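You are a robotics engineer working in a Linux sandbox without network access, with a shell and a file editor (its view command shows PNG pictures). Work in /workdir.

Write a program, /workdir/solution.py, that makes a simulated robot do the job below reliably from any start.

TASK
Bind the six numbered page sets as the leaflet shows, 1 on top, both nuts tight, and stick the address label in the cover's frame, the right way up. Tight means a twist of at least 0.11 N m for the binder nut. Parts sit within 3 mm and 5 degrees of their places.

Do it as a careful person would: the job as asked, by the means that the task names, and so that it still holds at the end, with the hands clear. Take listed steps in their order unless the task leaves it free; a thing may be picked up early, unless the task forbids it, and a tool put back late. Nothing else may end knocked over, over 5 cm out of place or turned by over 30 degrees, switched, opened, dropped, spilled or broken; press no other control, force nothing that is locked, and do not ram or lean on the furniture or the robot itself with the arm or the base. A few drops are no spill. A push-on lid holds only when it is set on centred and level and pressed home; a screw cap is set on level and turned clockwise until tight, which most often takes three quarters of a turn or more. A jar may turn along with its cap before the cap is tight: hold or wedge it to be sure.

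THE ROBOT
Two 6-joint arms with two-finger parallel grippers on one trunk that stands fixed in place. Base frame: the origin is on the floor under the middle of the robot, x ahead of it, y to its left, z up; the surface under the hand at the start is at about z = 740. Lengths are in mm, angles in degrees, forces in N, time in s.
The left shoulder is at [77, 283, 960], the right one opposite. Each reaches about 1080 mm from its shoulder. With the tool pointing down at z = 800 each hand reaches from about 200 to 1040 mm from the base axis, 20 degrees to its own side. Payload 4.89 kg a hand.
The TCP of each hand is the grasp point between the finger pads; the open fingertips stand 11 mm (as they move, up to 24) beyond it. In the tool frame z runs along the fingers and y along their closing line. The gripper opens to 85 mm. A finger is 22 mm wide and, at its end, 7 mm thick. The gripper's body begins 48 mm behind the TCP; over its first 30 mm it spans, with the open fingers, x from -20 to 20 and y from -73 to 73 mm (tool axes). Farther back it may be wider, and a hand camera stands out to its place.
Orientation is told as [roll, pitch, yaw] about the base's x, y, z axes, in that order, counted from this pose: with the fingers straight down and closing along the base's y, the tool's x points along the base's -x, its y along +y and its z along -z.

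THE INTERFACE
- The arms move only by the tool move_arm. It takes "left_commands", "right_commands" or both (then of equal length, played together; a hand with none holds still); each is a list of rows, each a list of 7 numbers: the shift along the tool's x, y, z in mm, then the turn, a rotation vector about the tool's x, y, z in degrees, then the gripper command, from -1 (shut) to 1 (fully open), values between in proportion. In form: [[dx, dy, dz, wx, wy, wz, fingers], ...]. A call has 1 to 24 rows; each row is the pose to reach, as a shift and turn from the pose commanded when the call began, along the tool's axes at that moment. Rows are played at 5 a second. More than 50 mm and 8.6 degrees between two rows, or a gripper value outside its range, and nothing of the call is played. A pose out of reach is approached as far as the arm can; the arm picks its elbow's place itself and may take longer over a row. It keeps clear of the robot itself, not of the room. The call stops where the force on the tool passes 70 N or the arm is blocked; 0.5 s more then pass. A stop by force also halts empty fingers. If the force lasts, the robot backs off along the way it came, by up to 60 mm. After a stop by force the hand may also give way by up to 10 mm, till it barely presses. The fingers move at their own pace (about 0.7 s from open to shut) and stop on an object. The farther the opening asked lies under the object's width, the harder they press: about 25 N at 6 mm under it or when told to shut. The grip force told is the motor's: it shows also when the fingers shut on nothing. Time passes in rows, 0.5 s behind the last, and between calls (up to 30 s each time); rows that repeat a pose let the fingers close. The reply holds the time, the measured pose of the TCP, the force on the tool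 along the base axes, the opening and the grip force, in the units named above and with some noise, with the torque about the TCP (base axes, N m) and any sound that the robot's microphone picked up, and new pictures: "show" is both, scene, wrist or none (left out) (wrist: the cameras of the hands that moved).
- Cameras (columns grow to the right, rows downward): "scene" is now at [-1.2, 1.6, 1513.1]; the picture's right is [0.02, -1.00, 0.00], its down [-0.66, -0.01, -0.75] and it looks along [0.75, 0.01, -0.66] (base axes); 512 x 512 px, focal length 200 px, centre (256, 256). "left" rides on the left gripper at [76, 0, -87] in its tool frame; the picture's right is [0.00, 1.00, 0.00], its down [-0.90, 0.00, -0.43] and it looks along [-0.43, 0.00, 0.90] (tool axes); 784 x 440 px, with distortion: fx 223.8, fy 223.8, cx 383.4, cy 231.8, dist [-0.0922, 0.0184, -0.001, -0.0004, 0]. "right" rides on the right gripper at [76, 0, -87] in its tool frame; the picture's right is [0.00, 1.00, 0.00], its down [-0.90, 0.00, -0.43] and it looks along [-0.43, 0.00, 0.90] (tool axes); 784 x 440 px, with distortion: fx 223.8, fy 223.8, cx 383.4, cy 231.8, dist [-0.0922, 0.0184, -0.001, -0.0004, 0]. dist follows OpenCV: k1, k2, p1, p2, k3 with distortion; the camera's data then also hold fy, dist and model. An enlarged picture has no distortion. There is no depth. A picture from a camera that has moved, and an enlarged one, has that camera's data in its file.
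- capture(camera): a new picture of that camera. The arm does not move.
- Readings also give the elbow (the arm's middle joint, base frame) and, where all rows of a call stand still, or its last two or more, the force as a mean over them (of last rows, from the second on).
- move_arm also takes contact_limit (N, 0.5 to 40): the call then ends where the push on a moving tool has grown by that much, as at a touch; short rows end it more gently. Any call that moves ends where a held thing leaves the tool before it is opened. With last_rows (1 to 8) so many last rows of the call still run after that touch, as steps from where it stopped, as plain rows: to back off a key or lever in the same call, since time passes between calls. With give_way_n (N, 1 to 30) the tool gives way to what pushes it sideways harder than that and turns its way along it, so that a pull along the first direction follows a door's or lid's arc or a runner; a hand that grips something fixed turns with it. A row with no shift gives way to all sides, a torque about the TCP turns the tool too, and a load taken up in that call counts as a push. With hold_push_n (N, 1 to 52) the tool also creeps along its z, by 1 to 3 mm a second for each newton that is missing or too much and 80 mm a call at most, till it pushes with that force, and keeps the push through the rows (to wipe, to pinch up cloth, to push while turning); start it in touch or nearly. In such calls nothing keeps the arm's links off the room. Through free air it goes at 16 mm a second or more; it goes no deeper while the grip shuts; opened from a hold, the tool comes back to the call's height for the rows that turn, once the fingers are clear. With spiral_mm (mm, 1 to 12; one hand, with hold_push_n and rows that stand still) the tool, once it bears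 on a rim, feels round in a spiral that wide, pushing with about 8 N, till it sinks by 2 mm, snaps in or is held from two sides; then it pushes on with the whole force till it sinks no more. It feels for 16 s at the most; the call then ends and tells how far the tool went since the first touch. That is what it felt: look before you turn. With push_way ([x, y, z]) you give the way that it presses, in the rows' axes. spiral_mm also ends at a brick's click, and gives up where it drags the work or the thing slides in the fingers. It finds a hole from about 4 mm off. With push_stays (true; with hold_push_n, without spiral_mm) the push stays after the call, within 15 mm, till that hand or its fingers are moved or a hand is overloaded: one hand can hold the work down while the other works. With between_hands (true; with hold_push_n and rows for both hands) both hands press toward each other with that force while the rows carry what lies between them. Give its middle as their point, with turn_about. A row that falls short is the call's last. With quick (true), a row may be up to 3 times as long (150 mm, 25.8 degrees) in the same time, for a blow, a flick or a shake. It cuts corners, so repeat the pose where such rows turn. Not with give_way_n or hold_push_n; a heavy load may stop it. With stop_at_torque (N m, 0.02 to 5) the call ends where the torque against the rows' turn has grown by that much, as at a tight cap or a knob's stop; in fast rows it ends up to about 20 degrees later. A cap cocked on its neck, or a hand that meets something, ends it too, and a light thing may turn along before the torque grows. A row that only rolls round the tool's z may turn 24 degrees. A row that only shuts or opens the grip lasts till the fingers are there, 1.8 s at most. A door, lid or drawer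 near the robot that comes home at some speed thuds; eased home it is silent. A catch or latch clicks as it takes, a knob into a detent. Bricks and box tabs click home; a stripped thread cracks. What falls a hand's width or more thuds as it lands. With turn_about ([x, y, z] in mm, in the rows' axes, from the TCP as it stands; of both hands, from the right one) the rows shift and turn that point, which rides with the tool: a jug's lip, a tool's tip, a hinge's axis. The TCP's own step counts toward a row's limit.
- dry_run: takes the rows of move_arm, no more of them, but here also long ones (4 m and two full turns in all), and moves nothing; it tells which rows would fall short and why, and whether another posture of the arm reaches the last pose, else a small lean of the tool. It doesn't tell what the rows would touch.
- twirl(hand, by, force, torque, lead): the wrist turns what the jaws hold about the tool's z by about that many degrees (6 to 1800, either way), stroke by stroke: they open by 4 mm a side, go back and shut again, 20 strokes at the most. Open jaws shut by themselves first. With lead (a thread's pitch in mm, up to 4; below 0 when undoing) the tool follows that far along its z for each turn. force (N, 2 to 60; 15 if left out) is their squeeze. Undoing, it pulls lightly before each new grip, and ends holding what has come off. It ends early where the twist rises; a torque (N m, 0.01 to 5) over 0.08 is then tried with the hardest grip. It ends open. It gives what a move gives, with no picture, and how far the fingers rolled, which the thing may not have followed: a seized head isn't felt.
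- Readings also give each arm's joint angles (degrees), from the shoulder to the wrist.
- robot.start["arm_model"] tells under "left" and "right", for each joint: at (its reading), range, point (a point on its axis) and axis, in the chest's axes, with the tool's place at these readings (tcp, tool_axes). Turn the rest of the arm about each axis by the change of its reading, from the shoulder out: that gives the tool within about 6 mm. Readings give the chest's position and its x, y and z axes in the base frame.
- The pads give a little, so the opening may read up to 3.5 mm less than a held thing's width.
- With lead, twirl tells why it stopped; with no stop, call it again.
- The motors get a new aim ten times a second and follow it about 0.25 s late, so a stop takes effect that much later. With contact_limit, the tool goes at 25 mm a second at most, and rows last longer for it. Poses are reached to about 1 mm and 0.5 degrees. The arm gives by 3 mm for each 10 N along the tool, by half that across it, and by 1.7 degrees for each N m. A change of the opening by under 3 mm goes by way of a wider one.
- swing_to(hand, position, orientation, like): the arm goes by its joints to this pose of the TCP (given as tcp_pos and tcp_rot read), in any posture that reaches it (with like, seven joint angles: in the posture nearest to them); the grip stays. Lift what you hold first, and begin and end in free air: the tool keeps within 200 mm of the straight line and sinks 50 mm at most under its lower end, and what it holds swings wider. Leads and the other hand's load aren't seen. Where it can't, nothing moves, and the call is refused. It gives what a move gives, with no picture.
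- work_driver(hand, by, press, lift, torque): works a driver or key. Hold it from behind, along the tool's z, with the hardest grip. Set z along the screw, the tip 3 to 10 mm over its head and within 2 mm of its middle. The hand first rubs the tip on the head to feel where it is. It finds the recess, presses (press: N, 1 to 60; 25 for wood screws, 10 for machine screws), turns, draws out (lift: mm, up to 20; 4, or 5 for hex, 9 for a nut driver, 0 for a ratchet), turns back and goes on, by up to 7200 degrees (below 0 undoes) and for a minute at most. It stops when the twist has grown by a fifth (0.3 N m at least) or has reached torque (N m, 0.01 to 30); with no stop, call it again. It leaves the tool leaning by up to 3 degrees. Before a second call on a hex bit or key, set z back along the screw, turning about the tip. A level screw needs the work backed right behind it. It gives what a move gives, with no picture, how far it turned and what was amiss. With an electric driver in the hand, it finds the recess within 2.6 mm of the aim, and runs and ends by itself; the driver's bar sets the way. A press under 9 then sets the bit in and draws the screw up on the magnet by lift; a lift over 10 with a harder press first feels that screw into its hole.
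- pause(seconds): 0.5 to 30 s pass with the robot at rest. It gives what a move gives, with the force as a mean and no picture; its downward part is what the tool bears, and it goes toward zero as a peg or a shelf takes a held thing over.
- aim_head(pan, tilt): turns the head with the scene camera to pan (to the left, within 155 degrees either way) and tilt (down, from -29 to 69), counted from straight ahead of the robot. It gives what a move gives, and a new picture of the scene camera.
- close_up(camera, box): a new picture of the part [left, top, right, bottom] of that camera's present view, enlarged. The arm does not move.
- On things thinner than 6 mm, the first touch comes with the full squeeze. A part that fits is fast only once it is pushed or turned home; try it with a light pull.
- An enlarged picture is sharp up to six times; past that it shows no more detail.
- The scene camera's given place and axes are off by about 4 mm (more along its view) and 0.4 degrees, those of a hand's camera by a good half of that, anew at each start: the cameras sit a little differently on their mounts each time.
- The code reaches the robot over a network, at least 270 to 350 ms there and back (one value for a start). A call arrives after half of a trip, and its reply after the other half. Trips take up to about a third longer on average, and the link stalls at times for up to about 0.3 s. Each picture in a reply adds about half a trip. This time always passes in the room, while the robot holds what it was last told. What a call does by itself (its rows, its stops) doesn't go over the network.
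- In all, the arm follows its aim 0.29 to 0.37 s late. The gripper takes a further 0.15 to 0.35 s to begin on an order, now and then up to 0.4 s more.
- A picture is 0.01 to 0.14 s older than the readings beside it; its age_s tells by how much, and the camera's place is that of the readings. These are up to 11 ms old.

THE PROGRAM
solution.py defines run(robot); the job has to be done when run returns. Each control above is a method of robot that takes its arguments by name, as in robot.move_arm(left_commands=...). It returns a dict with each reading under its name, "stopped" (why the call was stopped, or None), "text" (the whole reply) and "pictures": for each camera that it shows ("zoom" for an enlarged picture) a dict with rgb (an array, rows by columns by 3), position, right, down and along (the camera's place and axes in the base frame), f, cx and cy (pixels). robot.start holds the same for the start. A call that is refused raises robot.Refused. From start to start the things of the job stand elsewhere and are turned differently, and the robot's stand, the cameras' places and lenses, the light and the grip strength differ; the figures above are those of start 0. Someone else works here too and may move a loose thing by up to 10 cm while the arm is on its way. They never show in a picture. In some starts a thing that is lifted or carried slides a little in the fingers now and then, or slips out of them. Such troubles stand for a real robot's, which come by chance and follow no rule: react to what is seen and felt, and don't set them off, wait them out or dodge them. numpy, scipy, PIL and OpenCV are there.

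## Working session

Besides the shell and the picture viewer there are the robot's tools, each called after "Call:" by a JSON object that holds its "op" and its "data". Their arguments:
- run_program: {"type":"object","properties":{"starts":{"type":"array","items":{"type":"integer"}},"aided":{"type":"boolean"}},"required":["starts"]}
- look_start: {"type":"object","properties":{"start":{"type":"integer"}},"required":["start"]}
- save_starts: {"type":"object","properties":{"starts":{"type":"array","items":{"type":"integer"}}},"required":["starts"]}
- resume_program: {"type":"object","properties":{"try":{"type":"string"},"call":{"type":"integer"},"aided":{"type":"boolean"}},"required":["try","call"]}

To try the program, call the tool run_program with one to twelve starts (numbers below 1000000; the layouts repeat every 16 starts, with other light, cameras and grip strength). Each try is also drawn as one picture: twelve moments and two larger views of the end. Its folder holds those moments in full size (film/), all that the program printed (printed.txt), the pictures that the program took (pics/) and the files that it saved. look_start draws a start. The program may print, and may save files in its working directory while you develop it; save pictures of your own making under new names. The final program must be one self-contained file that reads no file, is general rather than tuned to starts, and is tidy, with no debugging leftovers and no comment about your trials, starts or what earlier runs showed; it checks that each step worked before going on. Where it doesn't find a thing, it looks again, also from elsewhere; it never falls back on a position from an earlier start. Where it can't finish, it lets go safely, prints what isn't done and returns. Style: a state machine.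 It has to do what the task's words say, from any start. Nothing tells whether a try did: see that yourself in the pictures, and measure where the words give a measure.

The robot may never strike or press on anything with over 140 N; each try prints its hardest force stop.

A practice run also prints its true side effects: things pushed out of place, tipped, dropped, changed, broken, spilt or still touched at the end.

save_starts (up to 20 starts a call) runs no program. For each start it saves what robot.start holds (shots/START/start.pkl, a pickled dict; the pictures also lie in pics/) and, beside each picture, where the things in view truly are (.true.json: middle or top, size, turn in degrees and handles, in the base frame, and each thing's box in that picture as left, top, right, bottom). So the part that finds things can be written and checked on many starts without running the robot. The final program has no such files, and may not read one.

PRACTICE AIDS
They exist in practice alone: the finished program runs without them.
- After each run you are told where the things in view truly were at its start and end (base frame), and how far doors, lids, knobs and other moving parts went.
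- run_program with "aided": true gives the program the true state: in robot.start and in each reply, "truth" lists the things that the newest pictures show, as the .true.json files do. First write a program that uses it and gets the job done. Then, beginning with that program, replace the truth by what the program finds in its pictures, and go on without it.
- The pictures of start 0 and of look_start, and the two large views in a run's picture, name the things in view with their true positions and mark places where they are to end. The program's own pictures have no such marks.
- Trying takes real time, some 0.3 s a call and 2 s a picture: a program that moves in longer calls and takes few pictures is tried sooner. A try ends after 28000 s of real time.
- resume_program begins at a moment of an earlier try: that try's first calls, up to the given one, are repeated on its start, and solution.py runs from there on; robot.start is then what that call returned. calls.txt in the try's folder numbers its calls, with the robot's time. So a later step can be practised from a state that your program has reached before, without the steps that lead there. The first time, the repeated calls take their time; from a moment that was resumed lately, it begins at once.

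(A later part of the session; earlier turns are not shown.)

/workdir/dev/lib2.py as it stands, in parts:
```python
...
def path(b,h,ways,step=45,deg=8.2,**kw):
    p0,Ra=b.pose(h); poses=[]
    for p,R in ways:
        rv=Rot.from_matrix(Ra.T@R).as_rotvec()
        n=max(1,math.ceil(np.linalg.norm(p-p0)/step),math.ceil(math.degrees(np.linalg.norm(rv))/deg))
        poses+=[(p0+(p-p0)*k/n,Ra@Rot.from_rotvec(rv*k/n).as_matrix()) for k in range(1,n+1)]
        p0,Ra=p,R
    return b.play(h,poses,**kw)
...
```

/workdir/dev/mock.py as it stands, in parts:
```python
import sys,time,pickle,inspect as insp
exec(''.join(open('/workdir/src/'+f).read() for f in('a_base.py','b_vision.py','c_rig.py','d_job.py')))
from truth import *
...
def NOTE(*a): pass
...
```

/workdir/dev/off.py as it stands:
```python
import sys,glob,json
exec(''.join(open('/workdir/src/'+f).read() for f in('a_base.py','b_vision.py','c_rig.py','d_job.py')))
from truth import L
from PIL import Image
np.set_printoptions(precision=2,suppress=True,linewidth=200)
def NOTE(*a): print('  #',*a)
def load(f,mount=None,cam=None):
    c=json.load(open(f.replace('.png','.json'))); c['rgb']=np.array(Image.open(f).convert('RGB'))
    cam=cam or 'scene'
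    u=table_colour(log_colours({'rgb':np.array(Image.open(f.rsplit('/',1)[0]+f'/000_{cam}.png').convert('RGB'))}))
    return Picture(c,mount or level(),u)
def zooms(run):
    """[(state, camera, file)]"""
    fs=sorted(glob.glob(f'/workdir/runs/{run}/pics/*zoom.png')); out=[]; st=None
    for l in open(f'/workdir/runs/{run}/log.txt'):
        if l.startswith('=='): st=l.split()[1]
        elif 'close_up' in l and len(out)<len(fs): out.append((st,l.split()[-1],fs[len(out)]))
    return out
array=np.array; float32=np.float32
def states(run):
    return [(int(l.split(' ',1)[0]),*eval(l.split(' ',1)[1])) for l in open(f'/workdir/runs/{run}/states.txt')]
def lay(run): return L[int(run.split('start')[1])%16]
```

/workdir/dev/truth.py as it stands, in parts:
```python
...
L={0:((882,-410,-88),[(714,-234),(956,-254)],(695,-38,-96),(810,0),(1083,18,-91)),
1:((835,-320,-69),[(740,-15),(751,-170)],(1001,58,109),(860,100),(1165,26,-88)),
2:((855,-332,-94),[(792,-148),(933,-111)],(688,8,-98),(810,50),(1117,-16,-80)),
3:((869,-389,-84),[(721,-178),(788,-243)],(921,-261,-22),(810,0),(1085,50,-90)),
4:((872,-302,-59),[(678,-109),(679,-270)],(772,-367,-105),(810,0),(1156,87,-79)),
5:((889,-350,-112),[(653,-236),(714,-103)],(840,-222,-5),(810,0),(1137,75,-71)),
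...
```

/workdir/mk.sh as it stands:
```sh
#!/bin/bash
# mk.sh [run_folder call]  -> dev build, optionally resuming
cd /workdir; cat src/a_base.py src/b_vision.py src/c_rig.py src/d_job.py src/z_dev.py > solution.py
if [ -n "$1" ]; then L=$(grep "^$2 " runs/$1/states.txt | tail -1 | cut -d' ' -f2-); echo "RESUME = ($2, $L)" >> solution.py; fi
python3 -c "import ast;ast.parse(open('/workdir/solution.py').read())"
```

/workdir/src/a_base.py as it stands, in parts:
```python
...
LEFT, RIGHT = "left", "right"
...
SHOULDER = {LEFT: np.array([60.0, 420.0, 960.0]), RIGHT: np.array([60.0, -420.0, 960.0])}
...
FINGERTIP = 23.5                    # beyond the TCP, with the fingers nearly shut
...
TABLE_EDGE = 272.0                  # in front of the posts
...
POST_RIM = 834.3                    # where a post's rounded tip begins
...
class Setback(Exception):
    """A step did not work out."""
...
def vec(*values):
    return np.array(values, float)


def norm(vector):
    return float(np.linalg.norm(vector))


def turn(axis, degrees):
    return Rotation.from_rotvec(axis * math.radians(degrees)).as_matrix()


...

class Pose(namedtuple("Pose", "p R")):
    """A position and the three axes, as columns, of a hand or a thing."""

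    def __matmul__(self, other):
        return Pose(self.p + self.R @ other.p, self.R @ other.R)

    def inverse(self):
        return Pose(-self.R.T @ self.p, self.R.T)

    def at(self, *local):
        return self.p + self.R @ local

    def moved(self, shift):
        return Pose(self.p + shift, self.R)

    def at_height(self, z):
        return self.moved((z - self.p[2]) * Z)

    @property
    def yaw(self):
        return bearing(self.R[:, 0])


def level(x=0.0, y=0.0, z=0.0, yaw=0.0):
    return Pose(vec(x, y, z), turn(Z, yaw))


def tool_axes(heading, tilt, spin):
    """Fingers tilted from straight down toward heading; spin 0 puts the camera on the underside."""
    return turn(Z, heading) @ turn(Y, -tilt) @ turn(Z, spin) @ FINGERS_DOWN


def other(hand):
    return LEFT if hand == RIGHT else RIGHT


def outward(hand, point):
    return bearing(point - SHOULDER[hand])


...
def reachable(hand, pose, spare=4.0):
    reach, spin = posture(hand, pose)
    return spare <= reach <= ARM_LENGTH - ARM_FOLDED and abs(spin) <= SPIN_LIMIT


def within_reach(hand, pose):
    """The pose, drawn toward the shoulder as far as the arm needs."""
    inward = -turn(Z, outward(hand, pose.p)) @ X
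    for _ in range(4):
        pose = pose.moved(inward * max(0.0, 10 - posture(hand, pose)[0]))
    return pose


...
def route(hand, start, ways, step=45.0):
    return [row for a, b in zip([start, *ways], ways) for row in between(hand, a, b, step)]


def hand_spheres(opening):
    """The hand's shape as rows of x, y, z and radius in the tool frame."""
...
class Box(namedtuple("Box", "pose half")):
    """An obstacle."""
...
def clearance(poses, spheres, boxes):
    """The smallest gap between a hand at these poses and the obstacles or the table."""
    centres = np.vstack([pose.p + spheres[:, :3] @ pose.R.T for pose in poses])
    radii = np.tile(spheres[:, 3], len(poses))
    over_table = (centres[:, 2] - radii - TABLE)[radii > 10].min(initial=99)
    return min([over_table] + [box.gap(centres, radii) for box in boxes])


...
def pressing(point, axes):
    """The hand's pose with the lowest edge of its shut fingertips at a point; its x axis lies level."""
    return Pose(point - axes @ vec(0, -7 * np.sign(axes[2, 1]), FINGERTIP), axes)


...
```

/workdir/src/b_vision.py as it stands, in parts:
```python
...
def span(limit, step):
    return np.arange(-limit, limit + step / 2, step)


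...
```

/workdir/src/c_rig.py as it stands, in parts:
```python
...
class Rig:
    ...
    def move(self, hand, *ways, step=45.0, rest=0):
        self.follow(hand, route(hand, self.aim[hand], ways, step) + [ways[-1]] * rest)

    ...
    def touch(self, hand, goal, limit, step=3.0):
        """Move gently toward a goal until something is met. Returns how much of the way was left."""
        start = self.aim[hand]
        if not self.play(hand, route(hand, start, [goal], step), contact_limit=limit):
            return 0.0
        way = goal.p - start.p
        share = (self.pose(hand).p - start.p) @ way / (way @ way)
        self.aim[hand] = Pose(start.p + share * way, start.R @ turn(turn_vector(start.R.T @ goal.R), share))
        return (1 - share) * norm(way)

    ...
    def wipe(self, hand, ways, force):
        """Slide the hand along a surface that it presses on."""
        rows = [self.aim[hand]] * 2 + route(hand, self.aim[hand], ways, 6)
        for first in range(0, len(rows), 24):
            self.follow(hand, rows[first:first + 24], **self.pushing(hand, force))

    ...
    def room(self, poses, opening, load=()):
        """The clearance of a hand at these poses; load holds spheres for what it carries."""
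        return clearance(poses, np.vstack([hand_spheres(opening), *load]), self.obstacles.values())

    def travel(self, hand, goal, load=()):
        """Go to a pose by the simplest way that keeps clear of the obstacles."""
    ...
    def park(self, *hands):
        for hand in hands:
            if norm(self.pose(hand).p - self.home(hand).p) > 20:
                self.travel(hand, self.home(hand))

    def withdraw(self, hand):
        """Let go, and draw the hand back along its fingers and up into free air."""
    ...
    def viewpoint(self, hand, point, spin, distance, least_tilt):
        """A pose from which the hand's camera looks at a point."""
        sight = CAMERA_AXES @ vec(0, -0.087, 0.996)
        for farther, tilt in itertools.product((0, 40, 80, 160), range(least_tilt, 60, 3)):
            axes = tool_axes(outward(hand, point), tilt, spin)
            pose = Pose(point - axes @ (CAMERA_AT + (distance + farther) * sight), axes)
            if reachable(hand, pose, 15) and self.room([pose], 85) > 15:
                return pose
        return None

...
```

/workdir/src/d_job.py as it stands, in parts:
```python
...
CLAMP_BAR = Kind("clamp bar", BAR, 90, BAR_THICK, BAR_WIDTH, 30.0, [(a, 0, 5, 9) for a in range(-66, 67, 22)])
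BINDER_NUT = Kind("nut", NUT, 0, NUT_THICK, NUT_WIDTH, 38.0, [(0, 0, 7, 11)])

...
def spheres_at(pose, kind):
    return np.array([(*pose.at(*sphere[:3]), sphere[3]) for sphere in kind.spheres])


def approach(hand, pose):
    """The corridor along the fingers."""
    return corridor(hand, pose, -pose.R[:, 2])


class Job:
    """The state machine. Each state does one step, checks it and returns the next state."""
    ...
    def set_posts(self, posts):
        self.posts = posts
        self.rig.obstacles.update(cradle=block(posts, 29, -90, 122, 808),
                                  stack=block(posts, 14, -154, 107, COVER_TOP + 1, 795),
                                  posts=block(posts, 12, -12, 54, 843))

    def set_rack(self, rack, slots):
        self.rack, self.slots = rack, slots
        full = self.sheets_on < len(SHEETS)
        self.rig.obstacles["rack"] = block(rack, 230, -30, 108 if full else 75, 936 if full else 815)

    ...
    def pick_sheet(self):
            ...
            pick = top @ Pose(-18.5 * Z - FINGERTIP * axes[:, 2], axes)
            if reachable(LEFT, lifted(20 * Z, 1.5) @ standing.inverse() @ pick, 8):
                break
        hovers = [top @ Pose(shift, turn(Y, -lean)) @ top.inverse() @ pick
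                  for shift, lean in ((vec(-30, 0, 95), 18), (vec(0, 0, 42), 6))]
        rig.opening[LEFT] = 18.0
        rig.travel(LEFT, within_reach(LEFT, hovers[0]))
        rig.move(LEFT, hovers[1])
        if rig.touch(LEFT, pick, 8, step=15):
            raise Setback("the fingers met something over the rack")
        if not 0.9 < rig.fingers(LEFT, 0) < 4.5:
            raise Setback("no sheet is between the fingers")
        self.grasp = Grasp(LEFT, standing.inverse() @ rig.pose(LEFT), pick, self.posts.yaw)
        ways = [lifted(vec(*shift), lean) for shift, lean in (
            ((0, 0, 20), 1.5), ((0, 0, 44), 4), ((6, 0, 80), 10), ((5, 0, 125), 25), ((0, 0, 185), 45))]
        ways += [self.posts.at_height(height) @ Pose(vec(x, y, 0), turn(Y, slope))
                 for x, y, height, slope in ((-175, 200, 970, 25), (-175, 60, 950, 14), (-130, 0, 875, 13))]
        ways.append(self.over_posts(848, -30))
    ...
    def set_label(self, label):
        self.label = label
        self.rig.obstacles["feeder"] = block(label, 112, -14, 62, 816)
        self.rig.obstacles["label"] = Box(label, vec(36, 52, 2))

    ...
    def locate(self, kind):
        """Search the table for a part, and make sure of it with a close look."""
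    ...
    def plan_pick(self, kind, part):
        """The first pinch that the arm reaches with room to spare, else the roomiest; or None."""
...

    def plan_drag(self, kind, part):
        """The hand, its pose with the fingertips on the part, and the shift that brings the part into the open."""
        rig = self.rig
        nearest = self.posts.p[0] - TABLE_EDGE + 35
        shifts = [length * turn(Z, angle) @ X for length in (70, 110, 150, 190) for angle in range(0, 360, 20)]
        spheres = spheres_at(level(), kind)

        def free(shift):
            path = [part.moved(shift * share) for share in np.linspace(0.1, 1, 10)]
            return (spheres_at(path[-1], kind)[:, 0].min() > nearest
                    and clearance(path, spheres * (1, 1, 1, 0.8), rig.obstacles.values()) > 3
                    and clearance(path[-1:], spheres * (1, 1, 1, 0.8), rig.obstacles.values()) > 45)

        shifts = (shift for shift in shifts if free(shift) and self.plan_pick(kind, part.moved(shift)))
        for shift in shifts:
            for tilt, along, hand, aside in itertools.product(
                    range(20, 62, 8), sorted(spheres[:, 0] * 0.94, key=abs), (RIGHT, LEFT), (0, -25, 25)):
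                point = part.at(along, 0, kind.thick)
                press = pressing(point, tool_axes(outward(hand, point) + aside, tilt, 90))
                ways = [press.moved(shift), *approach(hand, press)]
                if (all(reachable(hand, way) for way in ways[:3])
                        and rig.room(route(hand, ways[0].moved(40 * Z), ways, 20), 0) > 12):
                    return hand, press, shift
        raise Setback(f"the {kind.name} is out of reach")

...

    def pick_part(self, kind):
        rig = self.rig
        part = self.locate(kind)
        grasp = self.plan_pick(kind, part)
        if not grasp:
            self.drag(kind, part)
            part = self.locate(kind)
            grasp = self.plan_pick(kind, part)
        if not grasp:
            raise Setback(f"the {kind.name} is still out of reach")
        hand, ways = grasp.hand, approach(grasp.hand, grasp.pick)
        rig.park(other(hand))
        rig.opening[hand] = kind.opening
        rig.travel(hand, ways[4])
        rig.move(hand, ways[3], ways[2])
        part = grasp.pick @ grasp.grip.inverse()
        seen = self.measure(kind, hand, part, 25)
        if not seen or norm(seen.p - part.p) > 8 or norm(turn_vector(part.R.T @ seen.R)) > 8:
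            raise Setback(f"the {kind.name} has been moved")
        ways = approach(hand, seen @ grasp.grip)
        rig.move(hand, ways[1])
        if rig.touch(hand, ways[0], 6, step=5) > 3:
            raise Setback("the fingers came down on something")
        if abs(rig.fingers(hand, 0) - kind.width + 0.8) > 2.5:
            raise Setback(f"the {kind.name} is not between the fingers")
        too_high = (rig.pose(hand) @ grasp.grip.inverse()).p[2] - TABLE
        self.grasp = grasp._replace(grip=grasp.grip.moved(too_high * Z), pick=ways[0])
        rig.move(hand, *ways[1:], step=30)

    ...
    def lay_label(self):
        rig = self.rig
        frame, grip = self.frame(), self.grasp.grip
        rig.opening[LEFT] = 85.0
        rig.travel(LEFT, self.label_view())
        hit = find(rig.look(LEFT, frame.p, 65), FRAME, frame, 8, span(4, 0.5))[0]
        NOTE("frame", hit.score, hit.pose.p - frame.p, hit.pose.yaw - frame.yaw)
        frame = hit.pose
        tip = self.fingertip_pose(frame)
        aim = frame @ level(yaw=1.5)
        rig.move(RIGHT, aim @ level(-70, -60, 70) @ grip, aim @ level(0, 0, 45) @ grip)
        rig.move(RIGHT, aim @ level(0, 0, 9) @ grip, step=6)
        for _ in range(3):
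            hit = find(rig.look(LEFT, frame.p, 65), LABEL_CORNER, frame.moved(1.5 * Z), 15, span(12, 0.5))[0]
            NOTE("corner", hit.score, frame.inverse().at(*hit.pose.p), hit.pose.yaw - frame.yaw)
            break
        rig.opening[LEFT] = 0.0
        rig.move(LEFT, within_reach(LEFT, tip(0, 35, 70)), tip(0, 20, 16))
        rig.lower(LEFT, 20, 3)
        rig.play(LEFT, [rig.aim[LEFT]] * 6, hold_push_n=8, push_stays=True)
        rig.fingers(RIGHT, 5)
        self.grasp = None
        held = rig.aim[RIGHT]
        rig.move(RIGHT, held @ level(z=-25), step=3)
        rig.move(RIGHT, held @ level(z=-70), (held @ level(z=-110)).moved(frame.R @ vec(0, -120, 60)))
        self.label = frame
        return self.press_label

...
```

```bash
cd /workdir/src; python3 - <<'E'
def sub(f, a, b):
    s = open(f).read(); assert s.count(a) == 1, (f, a, s.count(a)); open(f, 'w').write(s.replace(a, b))
sub('d_job.py', '[(0, 0, 7, 11)]', '[(0, 0, 7, 10)]')
sub('d_job.py', '''        shifts = (shift for shift in shifts if free(shift) and self.plan_pick(kind, part.moved(shift)))
        for shift in shifts:
''', '''        for shift in itertools.islice(filter(free, shifts), 12):
            if not self.plan_pick(kind, part.moved(shift)):
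                continue
''')
E
cd ../dev; export OMP_NUM_THREADS=1 OPENBLAS_NUM_THREADS=1; (timeout 280 python3 mock.py 0 1 2 3 4 5 6 7 > /tmp/m1 2>&1 &  timeout 280 python3 mock.py 8 9 10 11 12 13 14 15 > /tmp/m2 2>&1; wait); cat /tmp/m1 /tmp/m2 | grep -v "is bound" | cut -c1-330
```

```text
0 [-35. -61.   0.] t 618 calls 240 looks 50 cpu 12 {('thread_sheet', 'wrist1'): 19, ('peel_label', 'wrist1'): 25, ('peel_label', 'feeder'): 5, ('lay_label', 'HANDS'): 15}
pick_bar: the clamp bar is out of reach
pick_bar: the clamp bar is out of reach
pick_bar: the clamp bar is out of reach
pick_bar: the clamp bar is out of reach
Not done: clamp bar, nut, nut, label
1 [0. 0. 0.] t 289 calls 108 looks 33 cpu 5 {('thread_sheet', 'wrist1'): 18}
2 [-35.  61.   0.] t 654 calls 256 looks 50 cpu 11 {('thread_sheet', 'wrist1'): 18, ('peel_label', 'wrist1'): 24, ('peel_label', 'feeder'): 5, ('lay_label', 'HANDS'): 16}
3 [0. 0. 0.] t 604 calls 233 looks 48 cpu 9 {('thread_sheet', 'wrist1'): 19, ('peel_label', 'wrist1'): 25, ('peel_label', 'feeder'): 5, ('lay_label', 'HANDS'): 15}
4 [0. 0. 0.] t 599 calls 232 looks 48 cpu 8 {('thread_sheet', 'wrist1'): 19, ('peel_label', 'wrist1'): 30, ('peel_label', 'feeder'): 5, ('lay_label', 'HANDS'): 15}
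5 [0. 0. 0.] t 604 calls 233 looks 48 cpu 10 {('thread_sheet', 'wrist1'): 19, ('peel_label', 'wrist1'): 25, ('peel_label', 'feeder'): 5, ('lay_label', 'HANDS'): 15}
6 [0. 0. 0.] t 616 calls 246 looks 48 cpu 9 {('thread_sheet', 'wrist1'): 18, ('peel_label', 'wrist1'): 24, ('peel_label', 'feeder'): 5, ('lay_label', 'HANDS'): 16}
7 [ -33. -187.    0.] t 650 calls 256 looks 50 cpu 10 {('thread_sheet', 'wrist1'): 18, ('peel_label', 'wrist1'): 24, ('peel_label', 'feeder'): 5, ('lay_label', 'HANDS'): 16}
8 [0. 0. 0.] t 628 calls 249 looks 48 cpu 10 {('thread_sheet', 'wrist1'): 18, ('peel_label', 'wrist1'): 25, ('peel_label', 'feeder'): 5, ('lay_label', 'HANDS'): 16}
9 [0. 0. 0.] t 591 calls 231 looks 48 cpu 9 {('thread_sheet', 'wrist1'): 19, ('peel_label', 'wrist1'): 24, ('peel_label', 'feeder'): 5, ('lay_label', 'HANDS'): 15}
pick_bar: the clamp bar is out of reach
pick_bar: the clamp bar is out of reach
pick_bar: the clamp bar is out of reach
pick_bar: the clamp bar is out of reach
Not done: clamp bar, nut, nut, label
10 [0. 0. 0.] t 284 calls 108 looks 33 cpu 6 {('thread_sheet', 'wrist1'): 20}
11 [0. 0. 0.] t 640 calls 261 looks 48 cpu 9 {('thread_sheet', 'wrist1'): 19, ('peel_label', 'feeder'): 5, ('lay_label', 'HANDS'): 15}
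pick_bar: the clamp bar is not under the fingertips
12 [-35. -61.   0.] t 670 calls 263 looks 52 cpu 10 {('thread_sheet', 'wrist1'): 18, ('peel_label', 'wrist1'): 24, ('peel_label', 'feeder'): 5, ('lay_label', 'HANDS'): 16}
13 [0. 0. 0.] t 590 calls 231 looks 48 cpu 8 {('thread_sheet', 'wrist1'): 19, ('peel_label', 'wrist1'): 24, ('peel_label', 'feeder'): 5, ('lay_label', 'HANDS'): 15}
14 [0. 0. 0.] t 608 calls 244 looks 48 cpu 8 {('thread_sheet', 'wrist1'): 19, ('peel_label', 'feeder'): 5, ('lay_label', 'HANDS'): 14}
15 [0. 0. 0.] t 594 calls 230 looks 48 cpu 8 {('thread_sheet', 'wrist1'): 19, ('peel_label', 'wrist1'): 27, ('peel_label', 'feeder'): 5, ('lay_label', 'HANDS'): 14}
```

```bash
cd /workdir/src; python3 - <<'E'
def sub(f, a, b):
    s = open(f).read(); assert s.count(a) == 1, (f, a, s.count(a)); open(f, 'w').write(s.replace(a, b))
sub('d_job.py', '''        spheres = spheres_at(level(), kind)

''', '''        shifts.sort(key=lambda shift: norm(shift) + 3 * max(880, norm(part.p + shift - SHOULDER[RIGHT])))
        spheres = spheres_at(level(), kind)

''')
E
cd ../dev; export OMP_NUM_THREADS=1 OPENBLAS_NUM_THREADS=1; (timeout 280 python3 mock.py 1 7 > /tmp/m1 2>&1 &  timeout 280 python3 mock.py 10 12 > /tmp/m2 2>&1; wait); cat /tmp/m1 /tmp/m2 | grep -v "is bound" | cut -c1-230; cd ..; ./mk.sh
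```

```text
pick_bar: the clamp bar is out of reach
pick_bar: the clamp bar is out of reach
pick_bar: the clamp bar is out of reach
pick_bar: the clamp bar is out of reach
Not done: clamp bar, nut, nut, label
1 [0. 0. 0.] t 289 calls 108 looks 33 cpu 5 {('thread_sheet', 'wrist1'): 18}
7 [ -33. -187.    0.] t 650 calls 256 looks 50 cpu 9 {('thread_sheet', 'wrist1'): 18, ('peel_label', 'wrist1'): 24, ('peel_label', 'feeder'): 5, ('lay_label', 'HANDS'): 16}
pick_bar: the clamp bar is out of reach
pick_bar: the clamp bar is out of reach
pick_bar: the clamp bar is out of reach
pick_bar: the clamp bar is out of reach
Not done: clamp bar, nut, nut, label
10 [0. 0. 0.] t 284 calls 108 looks 33 cpu 5 {('thread_sheet', 'wrist1'): 20}
pick_bar: the clamp bar is not under the fingertips
12 [-35. -61.   0.] t 670 calls 263 looks 52 cpu 8 {('thread_sheet', 'wrist1'): 18, ('peel_label', 'wrist1'): 24, ('peel_label', 'feeder'): 5, ('lay_label', 'HANDS'): 16}
```

```bash
cd /workdir/src; python3 - <<'E'
s = open('d_job.py').read()
i, j = s.index('    def plan_drag'), s.index('    def pick_part')
s = s[:i] + '''    def drag_paths(self, kind, part):
        """Pairs of shifts that slide a part into the open: one along the binder, then one any way."""
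        spheres, boxes = spheres_at(level(), kind) * (1, 1, 1, 0.8), self.rig.obstacles.values()
        paths = [(aside * Y, aside * Y + length * turn(Z, angle) @ X)
                 for aside in (0, -130, 130, -260, 260) for length in (70, 110, 150) for angle in range(0, 360, 20)]
        paths.sort(key=lambda path: norm(path[0]) + norm(path[1] - path[0])
                   + 10 * max(880, norm((part.p + path[1] - SHOULDER[RIGHT])[:2])))
        for bend, end in paths:
            places = [part.moved(shift) for shift in (*np.linspace(0, bend, 14), *np.linspace(bend, end, 8))]
            if (spheres_at(places[-1], kind)[:, 0].min() > self.posts.p[0] - TABLE_EDGE + 35
                    and clearance(places[-1:], spheres, boxes) > 60
                    and clearance(places, spheres, boxes) > min(5, clearance([part], spheres, boxes) - 1)):
                yield bend, end

    def plan_drag(self, kind, part):
        """The hand, its pose with the fingertips on the part, and the shifts to make."""
        choices = list(itertools.product(range(20, 62, 8), sorted((0.94 * sphere[0] for sphere in kind.spheres), key=abs),
                                         (RIGHT, LEFT), (0, -25, 25)))
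        for bend, end in itertools.islice(self.drag_paths(kind, part), 12):
            for tilt, along, hand, aside in choices if self.plan_pick(kind, part.moved(end)) else ():
                point = part.at(along, 0, kind.thick)
                press = pressing(point, tool_axes(outward(hand, point) + aside, tilt, 90))
                ways = [press.moved(end), press.moved(bend), *approach(hand, press)]
                if (all(reachable(hand, way) for way in ways[:4])
                        and self.rig.room(route(hand, ways[0].moved(40 * Z), ways, 20), 0) > 12):
                    return hand, press, (bend, end)
        raise Setback(f"the {kind.name} is out of reach")

    def drag(self, kind, part):
        """Slide a part that cannot be pinched where it lies, with the fingertips on top of it."""
        rig = self.rig
        hand, press, shifts = self.plan_drag(kind, part)
        NOTE("drag", hand, press.p, shifts)
        ways = approach(hand, press)
        rig.park(other(hand))
        rig.opening[hand] = 0.0
        rig.travel(hand, ways[4])
        rig.move(hand, ways[3], ways[2], ways[1], press.moved(7 * Z))
        if rig.touch(hand, press.moved(-5 * Z), 3) is None:
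            raise Setback(f"the {kind.name} is not under the fingertips")
        rig.wipe(hand, [rig.aim[hand].moved(shift) for shift in shifts], 6)
        rig.withdraw(hand)

''' + s[j:]
s = s.replace('''        if rig.touch(LEFT, pick, 8, step=15):
''', '''        if rig.touch(LEFT, pick, 8, step=15) is not None:
''').replace('''        if rig.touch(hand, ways[0], 6, step=5) > 3:
''', '''        if (rig.touch(hand, ways[0], 6, step=5) or 0) > 3:
''')
open('d_job.py', 'w').write(s)
def sub(f, a, b):
    s = open(f).read(); assert s.count(a) == 1, (f, a, s.count(a)); open(f, 'w').write(s.replace(a, b))
sub('c_rig.py', '''Returns how much of the way was left."""''', '''Returns the way left then, else None."""''')
sub('c_rig.py', '''contact_limit=limit):
            return 0.0''', '''contact_limit=limit):
            return None''')
E
cd ../dev; export OMP_NUM_THREADS=1 OPENBLAS_NUM_THREADS=1; (timeout 280 python3 mock.py 1 7 0 > /tmp/m1 2>&1 &  timeout 280 python3 mock.py 10 12 2 > /tmp/m2 2>&1; wait); cat /tmp/m1 /tmp/m2 | grep -v "is bound" | cut -c1-230; cd ..; ./mk.sh
```

```text
pick_bar: the clamp bar is out of reach
pick_bar: the clamp bar is out of reach
pick_bar: the clamp bar is out of reach
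pick_bar: the clamp bar is out of reach
Not done: clamp bar, nut, nut, label
1 [0. 0. 0.] t 289 calls 108 looks 33 cpu 7 {('thread_sheet', 'wrist1'): 18}
7 [ -35. -191.    0.] t 650 calls 256 looks 50 cpu 12 {('thread_sheet', 'wrist1'): 18, ('peel_label', 'wrist1'): 24, ('peel_label', 'feeder'): 5, ('lay_label', 'HANDS'): 16}
0 [-35. -61.   0.] t 618 calls 240 looks 50 cpu 10 {('thread_sheet', 'wrist1'): 19, ('peel_label', 'wrist1'): 25, ('peel_label', 'feeder'): 5, ('lay_label', 'HANDS'): 15}
pick_bar: the clamp bar is out of reach
pick_bar: the clamp bar is out of reach
pick_bar: the clamp bar is out of reach
pick_bar: the clamp bar is out of reach
Not done: clamp bar, nut, nut, label
10 [0. 0. 0.] t 284 calls 108 looks 33 cpu 26 {('thread_sheet', 'wrist1'): 20}
12 [-35. -61.   0.] t 645 calls 255 looks 50 cpu 11 {('thread_sheet', 'wrist1'): 18, ('peel_label', 'wrist1'): 24, ('peel_label', 'feeder'): 5, ('lay_label', 'HANDS'): 16}
2 [-35.  61.  -0.] t 654 calls 256 looks 50 cpu 9 {('thread_sheet', 'wrist1'): 18, ('peel_label', 'wrist1'): 24, ('peel_label', 'feeder'): 5, ('lay_label', 'HANDS'): 16}
```

```bash
cd /workdir/dev; cat > t13.py <<'E'
from off import *
import pickle
for n in (1,10):
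    class R: start=pickle.load(open(f'/workdir/shots/{n}/start.pkl','rb'))
    lab,nuts,bar,B,lf=L[n]
    j=Job(R); j.set_posts(level(B[0]+62,B[1],POST_RIM)); j.sheets_on=7; j.set_rack(level(B[0]-120,B[1]+290,800),0); j.set_label(level(lab[0],lab[1],815,lab[2]+90))
    j.rig.obstacles["leaflet"] = Box(level(lf[0],lf[1],740,lf[2]+90)@level(-96) @ Pose(vec(60, 0, 128), turn(Y, 20)), vec(15, 215, 145))
    part=level(bar[0],bar[1],740,bar[2])
    for bend,end in itertools.islice(j.drag_paths(CLAMP_BAR,part),8):
        res=[]
        for tilt,along,hand,aside in itertools.product(range(20,70,8),(0,-62,62,-41,41),(RIGHT,LEFT),(0,-25,25)):
            point=part.at(along,0,9); press=pressing(point,tool_axes(outward(hand,point)+aside,tilt,90))
            ways=[press.moved(end),press.moved(bend),*approach(hand,press)]
            if all(reachable(hand,w) for w in ways[:4]):
                rows=route(hand,ways[0].moved(40*Z),ways,20)
                res.append((round(j.rig.room(rows,0)),round(j.rig.room([press],0)),tilt,along,hand,aside,min(j.rig.obstacles,key=lambda k:clearance(rows,hand_spheres(0),[j.rig.obstacles[k]]))))
        print(n,bend,end,bool(j.plan_pick(CLAMP_BAR,part.moved(end))),sorted(res)[-1:])
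E
timeout 200 python3 t13.py
```

```text
1 [  -0. -130.   -0.] [ -19.1  -238.33    0.  ] False [(-20, 0, 44, -41, 'right', 25, 'feeder')]
1 [  -0. -260.   -0.] [  12.16 -328.94    0.  ] False [(-12, 16, 44, -62, 'right', 25, 'feeder')]
1 [  -0. -260.   -0.] [  75.  -389.9    0. ] False [(-14, -8, 36, -62, 'right', 0, 'feeder')]
10 [  -0. -260.   -0.] [  19.1  -368.33    0.  ] True [(-10, -7, 20, -62, 'right', 25, 'posts')]
10 [  -0. -260.   -0.] [  26.05 -407.72    0.  ] True [(-10, -7, 20, -62, 'right', 25, 'posts')]
```

```bash
cd /workdir/src; python3 - <<'E'
s = open('d_job.py').read()
i, j = s.index('    def drag_paths'), s.index('    def drag(self')
s = s[:i] + '''    def drag_paths(self, kind, part):
        """Shifts that slide a part to where it can be pinched: back from the binder, along it, then any way."""
        spheres, boxes = spheres_at(level(), kind) * (1, 1, 1, 0.8), self.rig.obstacles.values()
        paths = [np.cumsum([0 * X, back * X, aside * Y, length * turn(Z, angle) @ X], axis=0)
                 for back, aside, length, angle in itertools.product(
                     (0, 55), (0, -130, 130, -260, 260), (70, 110, 150), range(0, 360, 20))]
        paths.sort(key=lambda path: np.linalg.norm(np.diff(path, axis=0), axis=1).sum()
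                   + 10 * max(880, norm((part.p + path[-1] - SHOULDER[RIGHT])[:2])))
        least = min(5, clearance([part], spheres, boxes) - 1)
        for path in paths:
            places = [part.moved(shift) for a, b in zip(path, path[1:]) for shift in np.linspace(a, b, 12)]
            if (spheres_at(places[-1], kind)[:, 0].min() > self.posts.p[0] - TABLE_EDGE + 35
                    and clearance(places[-1:], spheres, boxes) > 30 and clearance(places, spheres, boxes) > least):
                yield path

    def plan_drag(self, kind, part):
        """The hand, its pose with the fingertips on the part, and the shifts to make."""
        spots = sorted((0.94 * sphere[0] for sphere in kind.spheres), key=abs)
        for path in itertools.islice(self.drag_paths(kind, part), 40):
            if not self.plan_pick(kind, part.moved(path[-1])):
                continue
            for tilt, along, hand, aside in itertools.product(range(12, 62, 8), spots, (RIGHT, LEFT), (0, -25, 25)):
                point = part.at(along, 0, kind.thick)
                press = pressing(point, tool_axes(outward(hand, point) + aside, tilt, 90))
                ways = [press.moved(shift) for shift in path[:0:-1]] + approach(hand, press)
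                if (all(reachable(hand, way) for way in ways[:5])
                        and self.rig.room(route(hand, ways[0].moved(40 * Z), ways, 20), 0) > 8):
                    return hand, press, path[1:]
        raise Setback(f"the {kind.name} is out of reach")

''' + s[j:]
open('d_job.py', 'w').write(s)
E
cd ../dev; cat > t13.py <<'E'
from off import *
import pickle,time
for n in (1,10):
    class R: start=pickle.load(open(f'/workdir/shots/{n}/start.pkl','rb'))
    lab,nuts,bar,B,lf=L[n]
    j=Job(R); j.set_posts(level(B[0]+62,B[1],POST_RIM)); j.sheets_on=7; j.set_rack(level(B[0]-120,B[1]+290,800),0); j.set_label(level(lab[0],lab[1],815,lab[2]+90))
    j.rig.obstacles["leaflet"] = Box(level(lf[0],lf[1],740,lf[2]+90)@level(-96) @ Pose(vec(60, 0, 128), turn(Y, 20)), vec(15, 215, 145))
    part=level(bar[0],bar[1],740,bar[2])
    for path in itertools.islice(j.drag_paths(CLAMP_BAR,part),40):
        res=[]
        if not j.plan_pick(CLAMP_BAR,part.moved(path[-1])): print(n,path[1:,:2].round().tolist(),'no pick'); continue
        for tilt,along,hand,aside in itertools.product(range(12,62,8),(0,-62,62,-41,41),(RIGHT,LEFT),(0,-25,25)):
            point=part.at(along,0,9); press=pressing(point,tool_axes(outward(hand,point)+aside,tilt,90))
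            ways=[press.moved(shift) for shift in path[:0:-1]] + approach(hand, press)
            if all(reachable(hand,w) for w in ways[:5]):
                rows=route(hand,ways[0].moved(40*Z),ways,20)
                res.append((round(j.rig.room(rows,0)),round(j.rig.room([press],0)),tilt,along,hand,aside,min(j.rig.obstacles,key=lambda k:clearance(rows,hand_spheres(0),[j.rig.obstacles[k]]))))
        print(n,path[1:,:2].round().tolist(),sorted(res)[-1:])
E
timeout 250 python3 t13.py | awk '!/no pick/ || c++<3' | awk 'n[$1]++<12'
```

```text
1 [[0.0, 0.0], [0.0, -130.0], [-55.0, -225.0]] no pick
1 [[0.0, 0.0], [0.0, -260.0], [-54.0, -215.0]] no pick
1 [[0.0, 0.0], [0.0, -130.0], [-26.0, -278.0]] no pick
10 [[55.0, 0.0], [55.0, -260.0], [-0.0, -355.0]] [(0, 0, 20, 41, 'right', 0, 'cradle')]
10 [[55.0, 0.0], [55.0, -260.0], [-20.0, -390.0]] [(0, 0, 20, 41, 'right', 0, 'cradle')]
10 [[0.0, 0.0], [0.0, -130.0], [26.0, -278.0]] [(-1, -1, 12, -62, 'right', 25, 'cradle')]
10 [[0.0, 0.0], [0.0, -260.0], [19.0, -368.0]] [(-1, -1, 12, -62, 'right', 25, 'cradle')]
10 [[55.0, 0.0], [55.0, -130.0], [29.0, -278.0]] [(-8, 0, 20, 41, 'right', 0, 'stack')]
10 [[0.0, 0.0], [0.0, -130.0], [35.0, -191.0]] [(-1, -1, 12, -62, 'right', 25, 'cradle')]
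10 [[0.0, 0.0], [0.0, -260.0], [35.0, -321.0]] [(-1, -1, 12, -62, 'right', 25, 'cradle')]
10 [[0.0, 0.0], [0.0, -260.0], [26.0, -408.0]] [(-1, -1, 12, -62, 'right', 25, 'cradle')]
10 [[55.0, 0.0], [55.0, -130.0], [36.0, -238.0]] [(-8, 0, 20, 41, 'right', 0, 'stack')]
10 [[55.0, 0.0], [55.0, -260.0], [29.0, -408.0]] [(0, 0, 20, 41, 'right', 0, 'cradle')]
10 [[55.0, 0.0], [55.0, -260.0], [36.0, -368.0]] [(0, 0, 20, 41, 'right', 0, 'cradle')]
10 [[0.0, 0.0], [0.0, -260.0], [35.0, -199.0]] [(-1, -1, 12, -62, 'right', 25, 'cradle')]
```

```bash
cd /workdir/src; python3 - <<'E'
def sub(f, a, b):
    s = open(f).read(); assert s.count(a) == 1, (f, a, s.count(a)); open(f, 'w').write(s.replace(a, b))
sub('a_base.py', '''at a point; its x axis lies level."""
    return Pose(point - axes @ vec(0, -7 * np.sign(axes[2, 1]), FINGERTIP), axes)''', '''at a point."""
    lowest = -np.sign(axes[2].round(2)) * (11, 7, 0) + FINGERTIP * Z
    return Pose(point - axes @ lowest, axes)''')
sub('d_job.py', '(0, -130, 130, -260, 260)', 'span(320, 64)')
sub('d_job.py', '''            for tilt, along, hand, aside in itertools.product(range(12, 62, 8), spots, (RIGHT, LEFT), (0, -25, 25)):
''', '''            for tilt, along, hand, aside, spin in itertools.product(
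                    range(12, 62, 8), spots, (RIGHT, LEFT), (0, -25, 25), (90, 180)):
''')
sub('d_job.py', 'aside, tilt, 90))', 'aside, tilt, spin))')
E
cd ../dev; cat > t13.py <<'E'
from off import *
import pickle,time
for n in (1,10,0,2,7,12):
    class R: start=pickle.load(open(f'/workdir/shots/{n}/start.pkl','rb'))
    lab,nuts,bar,B,lf=L[n]
    j=Job(R); j.set_posts(level(B[0]+62,B[1],POST_RIM)); j.sheets_on=7; j.set_rack(level(B[0]-120,B[1]+290,800),0); j.set_label(level(lab[0],lab[1],815,lab[2]+90))
    j.rig.obstacles["leaflet"] = Box(level(lf[0],lf[1],740,lf[2]+90)@level(-96) @ Pose(vec(60, 0, 128), turn(Y, 20)), vec(15, 215, 145))
    for k in range(4):
        r=np.random.RandomState(k).randn(3)*(k>0)
        part=level(bar[0]+3*r[0],bar[1]+3*r[1],740,bar[2]+2*r[2]); t=time.time()
        try:
            h,p,path=j.plan_drag(CLAMP_BAR,part); print(n,h,part.inverse().at(*p.p).round(),round(math.degrees(math.acos(-p.R[2,2]))),path[:,:2].round().tolist(),round(time.time()-t,1))
        except Setback as e: print(n,e,time.time()-t)
E
timeout 250 python3 t13.py
```

```text
1 the clamp bar is out of reach 3.979741096496582
1 the clamp bar is out of reach 1.7779600620269775
1 the clamp bar is out of reach 2.953303098678589
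1 the clamp bar is out of reach 3.724071502685547
10 right [22. -2. 35.] 20 [[55.0, 0.0], [55.0, -256.0], [-0.0, -351.0]] 10.4
10 right [-59.  -5.  34.] 12 [[0.0, 0.0], [0.0, -320.0], [-66.0, -344.0]] 0.9
10 right [22. -2. 35.] 20 [[55.0, 0.0], [55.0, -256.0], [-0.0, -351.0]] 11.3
10 right [-59.  -5.  34.] 12 [[0.0, 0.0], [0.0, -320.0], [-54.0, -365.0]] 0.7
0 right [20.  6. 34.] 12 [[0.0, 0.0], [0.0, 0.0], [-35.0, -61.0]] 0.9
0 right [61.  6. 34.] 12 [[0.0, 0.0], [0.0, 0.0], [-54.0, 45.0]] 1.3
0 right [19.  6. 34.] 12 [[0.0, 0.0], [0.0, 0.0], [-35.0, 61.0]] 1.0
0 right [20.  2. 35.] 20 [[0.0, 0.0], [0.0, 0.0], [-54.0, 45.0]] 1.9
2 right [-2.  6. 34.] 12 [[0.0, 0.0], [0.0, 0.0], [-35.0, 61.0]] 0.6
2 right [19.  6. 34.] 12 [[0.0, 0.0], [0.0, 0.0], [-35.0, 61.0]] 1.1
2 right [-2.  5. 34.] 12 [[0.0, 0.0], [0.0, 0.0], [-35.0, 61.0]] 0.7
2 right [19.  6. 34.] 12 [[0.0, 0.0], [0.0, 0.0], [-35.0, -61.0]] 1.1
7 right [-38.  -4.  34.] 12 [[0.0, 0.0], [0.0, 0.0], [-35.0, 61.0]] 0.7
7 right [-37.  -4.  34.] 12 [[0.0, 0.0], [0.0, 0.0], [-35.0, 61.0]] 0.7
7 left [-18.  -5.  34.] 12 [[0.0, 0.0], [0.0, 0.0], [-19.0, -108.0]] 0.8
7 right [-38.  -4.  34.] 12 [[0.0, 0.0], [0.0, 0.0], [-35.0, 61.0]] 0.8
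12 right [ 2.  1. 33.] 12 [[0.0, 0.0], [0.0, 0.0], [-35.0, -61.0]] 0.2
12 right [ 2.  1. 33.] 12 [[0.0, 0.0], [0.0, 0.0], [-54.0, -45.0]] 0.3
12 right [ 2.  1. 33.] 12 [[0.0, 0.0], [0.0, 0.0], [-35.0, -61.0]] 0.2
12 right [ 2.  1. 33.] 12 [[0.0, 0.0], [0.0, 0.0], [-54.0, -45.0]] 0.3
```

```bash
cd /workdir/dev; cat > t14.py <<'E'
from off import *
import pickle,time
n=1
class R: start=pickle.load(open(f'/workdir/shots/{n}/start.pkl','rb'))
lab,nuts,bar,B,lf=L[n]
j=Job(R); j.set_posts(level(B[0]+62,B[1],POST_RIM)); j.sheets_on=7; j.set_rack(level(B[0]-120,B[1]+290,800),0); j.set_label(level(lab[0],lab[1],815,lab[2]+90))
j.rig.obstacles["leaflet"] = Box(level(lf[0],lf[1],740,lf[2]+90)@level(-96) @ Pose(vec(60, 0, 128), turn(Y, 20)), vec(15, 215, 145))
for yaw in (109,87,60):
  print(yaw)
  for x in range(980,820,-30):
    print(x,''.join('#' if j.plan_pick(CLAMP_BAR,level(x,y,740,yaw)) else '.' for y in range(-40,-261,-20)))
part=level(1001,58,740,109)
for path in itertools.islice(j.drag_paths(CLAMP_BAR,part),40):
    if not j.plan_pick(CLAMP_BAR,part.moved(path[-1])): continue
    res=[]
    for tilt,along,hand,aside,spin in itertools.product(range(12,62,8),(0,-62,62,-41,41),(RIGHT,LEFT),(0,-25,25),(90,-90,180)):
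            point=part.at(along,0,9); press=pressing(point,tool_axes(outward(hand,point)+aside,tilt,spin))
            ways=[press.moved(shift) for shift in path[:0:-1]] + approach(hand, press)
            if all(reachable(hand,w) for w in ways[:5]):
                rows=route(hand,ways[0].moved(40*Z),ways,20)
                res.append((round(j.rig.room(rows,0)),round(j.rig.room([press],0)),tilt,along,hand,aside,spin,min(j.rig.obstacles,key=lambda k:clearance(rows,hand_spheres(0),[j.rig.obstacles[k]]))))
    print(n,path[1:,:2].round().tolist(),sorted(res)[-1:])
E
timeout 250 python3 t14.py
```

```text
109
980 ............
950 ............
920 ............
890 ....##......
860 ....###.....
830 ...####.....
87
980 ............
950 ............
920 ............
890 ............
860 .....##.....
830 ....####....
60
980 ............
950 ............
920 ............
890 ............
860 ............
830 ............
1 [[0.0, 0.0], [0.0, -192.0], [-150.0, -192.0]] [(-14, -8, 36, -62, 'right', 0, 90, 'feeder')]
```

```bash
cd /workdir/src; python3 - <<'E'
def sub(f, a, b):
    s = open(f).read(); assert s.count(a) == 1, (f, a, s.count(a)); open(f, 'w').write(s.replace(a, b))
sub('d_job.py', '''        for path in itertools.islice(self.drag_paths(kind, part), 40):
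            if not self.plan_pick(kind, part.moved(path[-1])):
                continue
''', '''        paths = list(self.drag_paths(kind, part))
        enough = (path for path in paths[:40] if self.plan_pick(kind, part.moved(path[-1])))
        for path in itertools.chain(enough, paths[:100]):
''')
sub('d_job.py', '''"""The hand, its pose with the fingertips on the part, and the shifts to make."""''', '''"""The hand, its pose with the fingertips on the part, and shifts that bring it at least nearer."""''')
sub('d_job.py', '''Shifts that slide a part to where it can be pinched: back''', '''Shifts that slide a part into the open: back''')
sub('d_job.py', "clearance(places[-1:], spheres, boxes) > 30", "clearance(places[-1:], spheres, boxes) > 20")
sub('d_job.py', '''        part = self.locate(kind)
        grasp = self.plan_pick(kind, part)
        if not grasp:
            self.drag(kind, part)
            part = self.locate(kind)
            grasp = self.plan_pick(kind, part)
        if not grasp:
            raise Setback(f"the {kind.name} is still out of reach")
''', '''        for _ in range(3):
            part = self.locate(kind)
            grasp = self.plan_pick(kind, part)
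            if grasp:
                break
            self.drag(kind, part)
        else:
            raise Setback(f"the {kind.name} is still out of reach")
''')
E
cd ../dev; python3 - <<'E'
s=open('t13.py').read()
s=s.replace("for n in (1,10,0,2,7,12)","for n in (1,)")
s=s[:s.index("        try:")]+'''        for step in range(3):
            if j.plan_pick(CLAMP_BAR,part): print('  pick',part.p); break
            try:
                h,p,path=j.plan_drag(CLAMP_BAR,part); print(n,h,part.inverse().at(*p.p).round(),round(math.degrees(math.acos(-p.R[2,2]))),path[:,:2].round().tolist(),round(time.time()-t,1))
                part=part.moved(path[-1])@level(yaw=-7*k*(step==0))
            except Setback as e: print(n,e,time.time()-t); break
'''
open('t13.py','w').write(s)
E
timeout 280 python3 t13.py
```

```text
(no output)
```

```bash
cd /workdir/dev; timeout -s INT 60 python3 -u t13.py 2>&1 | tail -20 | cut -c1-200
```

```text
Traceback (most recent call last):
  File "/workdir/dev/t13.py", line 14, in <module>
    h,p,path=j.plan_drag(CLAMP_BAR,part); print(n,h,part.inverse().at(*p.p).round(),round(math.degrees(math.acos(-p.R[2,2]))),path[:,:2].round().tolist(),round(time.time()-t,1))
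             ~~~~~~~~~~~^^^^^^^^^^^^^^^^
  File "<string>", line 1075, in plan_drag
  File "<string>", line 711, in approach
  File "<string>", line 223, in corridor
  File "<string>", line 152, in within_reach
  File "<string>", line 137, in posture
KeyboardInterrupt
```

```bash
cd /workdir/src; python3 - <<'E'
s = open('d_job.py').read()
i, j = s.index('    def plan_drag'), s.index('    def drag(self')
s = s[:i] + '''    def presses(self, kind, part):
        """The hands and poses that can put shut fingertips on top of a part."""
        spots = sorted((0.94 * sphere[0] for sphere in kind.spheres), key=abs)
        for tilt, along, hand, aside, spin in itertools.product(
                range(12, 62, 8), spots, (RIGHT, LEFT), (0, -25, 25), (90, 180)):
            point = part.at(along, 0, kind.thick)
            press = pressing(point, tool_axes(outward(hand, point) + aside, tilt, spin))
            if reachable(hand, press) and self.rig.room(approach(hand, press), 0) > 8:
                yield hand, press

    def plan_drag(self, kind, part):
        """The hand, its pose on the part, and shifts that bring the part within reach or at least nearer."""
        presses, paths = list(self.presses(kind, part)), list(self.drag_paths(kind, part))
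        enough = (path for path in paths[:30] if self.plan_pick(kind, part.moved(path[-1])))
        for path in itertools.chain(enough, paths):
            for hand, press in presses:
                rows = [press.moved(shift) for shift in polyline([*path, path[-1] + 40 * Z])]
                if self.rig.room(rows, 0) > 8 and all(reachable(hand, press.moved(shift)) for shift in path):
                    return hand, press, path[1:]
        raise Setback(f"the {kind.name} is out of reach")

''' + s[j:]
s = s.replace('''            places = [part.moved(shift) for a, b in zip(path, path[1:]) for shift in np.linspace(a, b, 12)]
''', '''            places = [part.moved(shift) for shift in polyline(path)]
''')
open('d_job.py', 'w').write(s)
def sub(f, a, b):
    s = open(f).read(); assert s.count(a) == 1, (f, a, s.count(a)); open(f, 'w').write(s.replace(a, b))
sub('a_base.py', '''class Pose(''', '''def polyline(corners, step=20.0):
    return [point for a, b in zip(corners, corners[1:]) for point in np.linspace(a, b, int(norm(b - a) / step) + 2)]


class Pose(''')
E
cd ../dev; timeout -s INT 120 python3 -u t13.py 2>&1 | tail -20 | cut -c1-200
```

```text
1 right [-68.  10.  31.] 44 [[0.0, 0.0], [0.0, -128.0], [12.0, -197.0]] 3.6
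1 right [ 0.  1. 33.] 20 [[0.0, 0.0], [0.0, 0.0], [-150.0, 0.0]] 5.2
  pick [ 863.16 -138.94  740.  ]
1 right [-68.  10.  31.] 44 [[0.0, 0.0], [0.0, -128.0], [12.0, -197.0]] 4.5
1 right [-0.  1. 33.] 20 [[0.0, 0.0], [0.0, 0.0], [-150.0, 0.0]] 6.5
  pick [ 868.03 -140.77  740.  ]
1 right [-68.   9.  31.] 44 [[0.0, 0.0], [0.0, -64.0], [26.0, -212.0]] 4.0
1 right [-61.  -2.  35.] 20 [[0.0, 0.0], [0.0, -256.0], [-84.0, -327.0]] 7.4
1 right [-0. -2. 33.] 12 [[0.0, 0.0], [0.0, 0.0], [-70.0, 0.0]] 11.9
1 right [-68.  10.  31.] 44 [[0.0, 0.0], [0.0, -128.0], [12.0, -197.0]] 4.1
1 right [-0.  1. 33.] 20 [[0.0, 0.0], [0.0, 0.0], [-150.0, 0.0]] 7.0
  pick [ 868.52 -137.63  740.  ]
```

```bash
cd /workdir; sed -i 's/        for _ in range(3):\n            part = self.locate/XX/' src/d_job.py; python3 - <<'E'
s=open('src/d_job.py').read()
s=s.replace("for _ in range(3):\n            part = self.locate","for _ in range(4):\n            part = self.locate")
open('src/d_job.py','w').write(s)
E
cd dev; timeout 100 python3 mock.py 1 10 | cut -c1-250; cd ..; ./mk.sh
```

```text
The binder is bound and labelled.
1 [-138. -197.    0.] t 695 calls 268 looks 52 cpu 16 {('thread_sheet', 'wrist1'): 18, ('pick_bar', 'feeder'): -12, ('peel_label', 'wrist1'): 27, ('peel_label', 'feeder'): 5, ('lay_label', 'HANDS'): 18}
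The binder is bound and labelled.
10 [   0. -351.    0.] t 627 calls 240 looks 50 cpu 12 {('thread_sheet', 'wrist1'): 20, ('peel_label', 'feeder'): 5, ('lay_label', 'HANDS'): 14}
```

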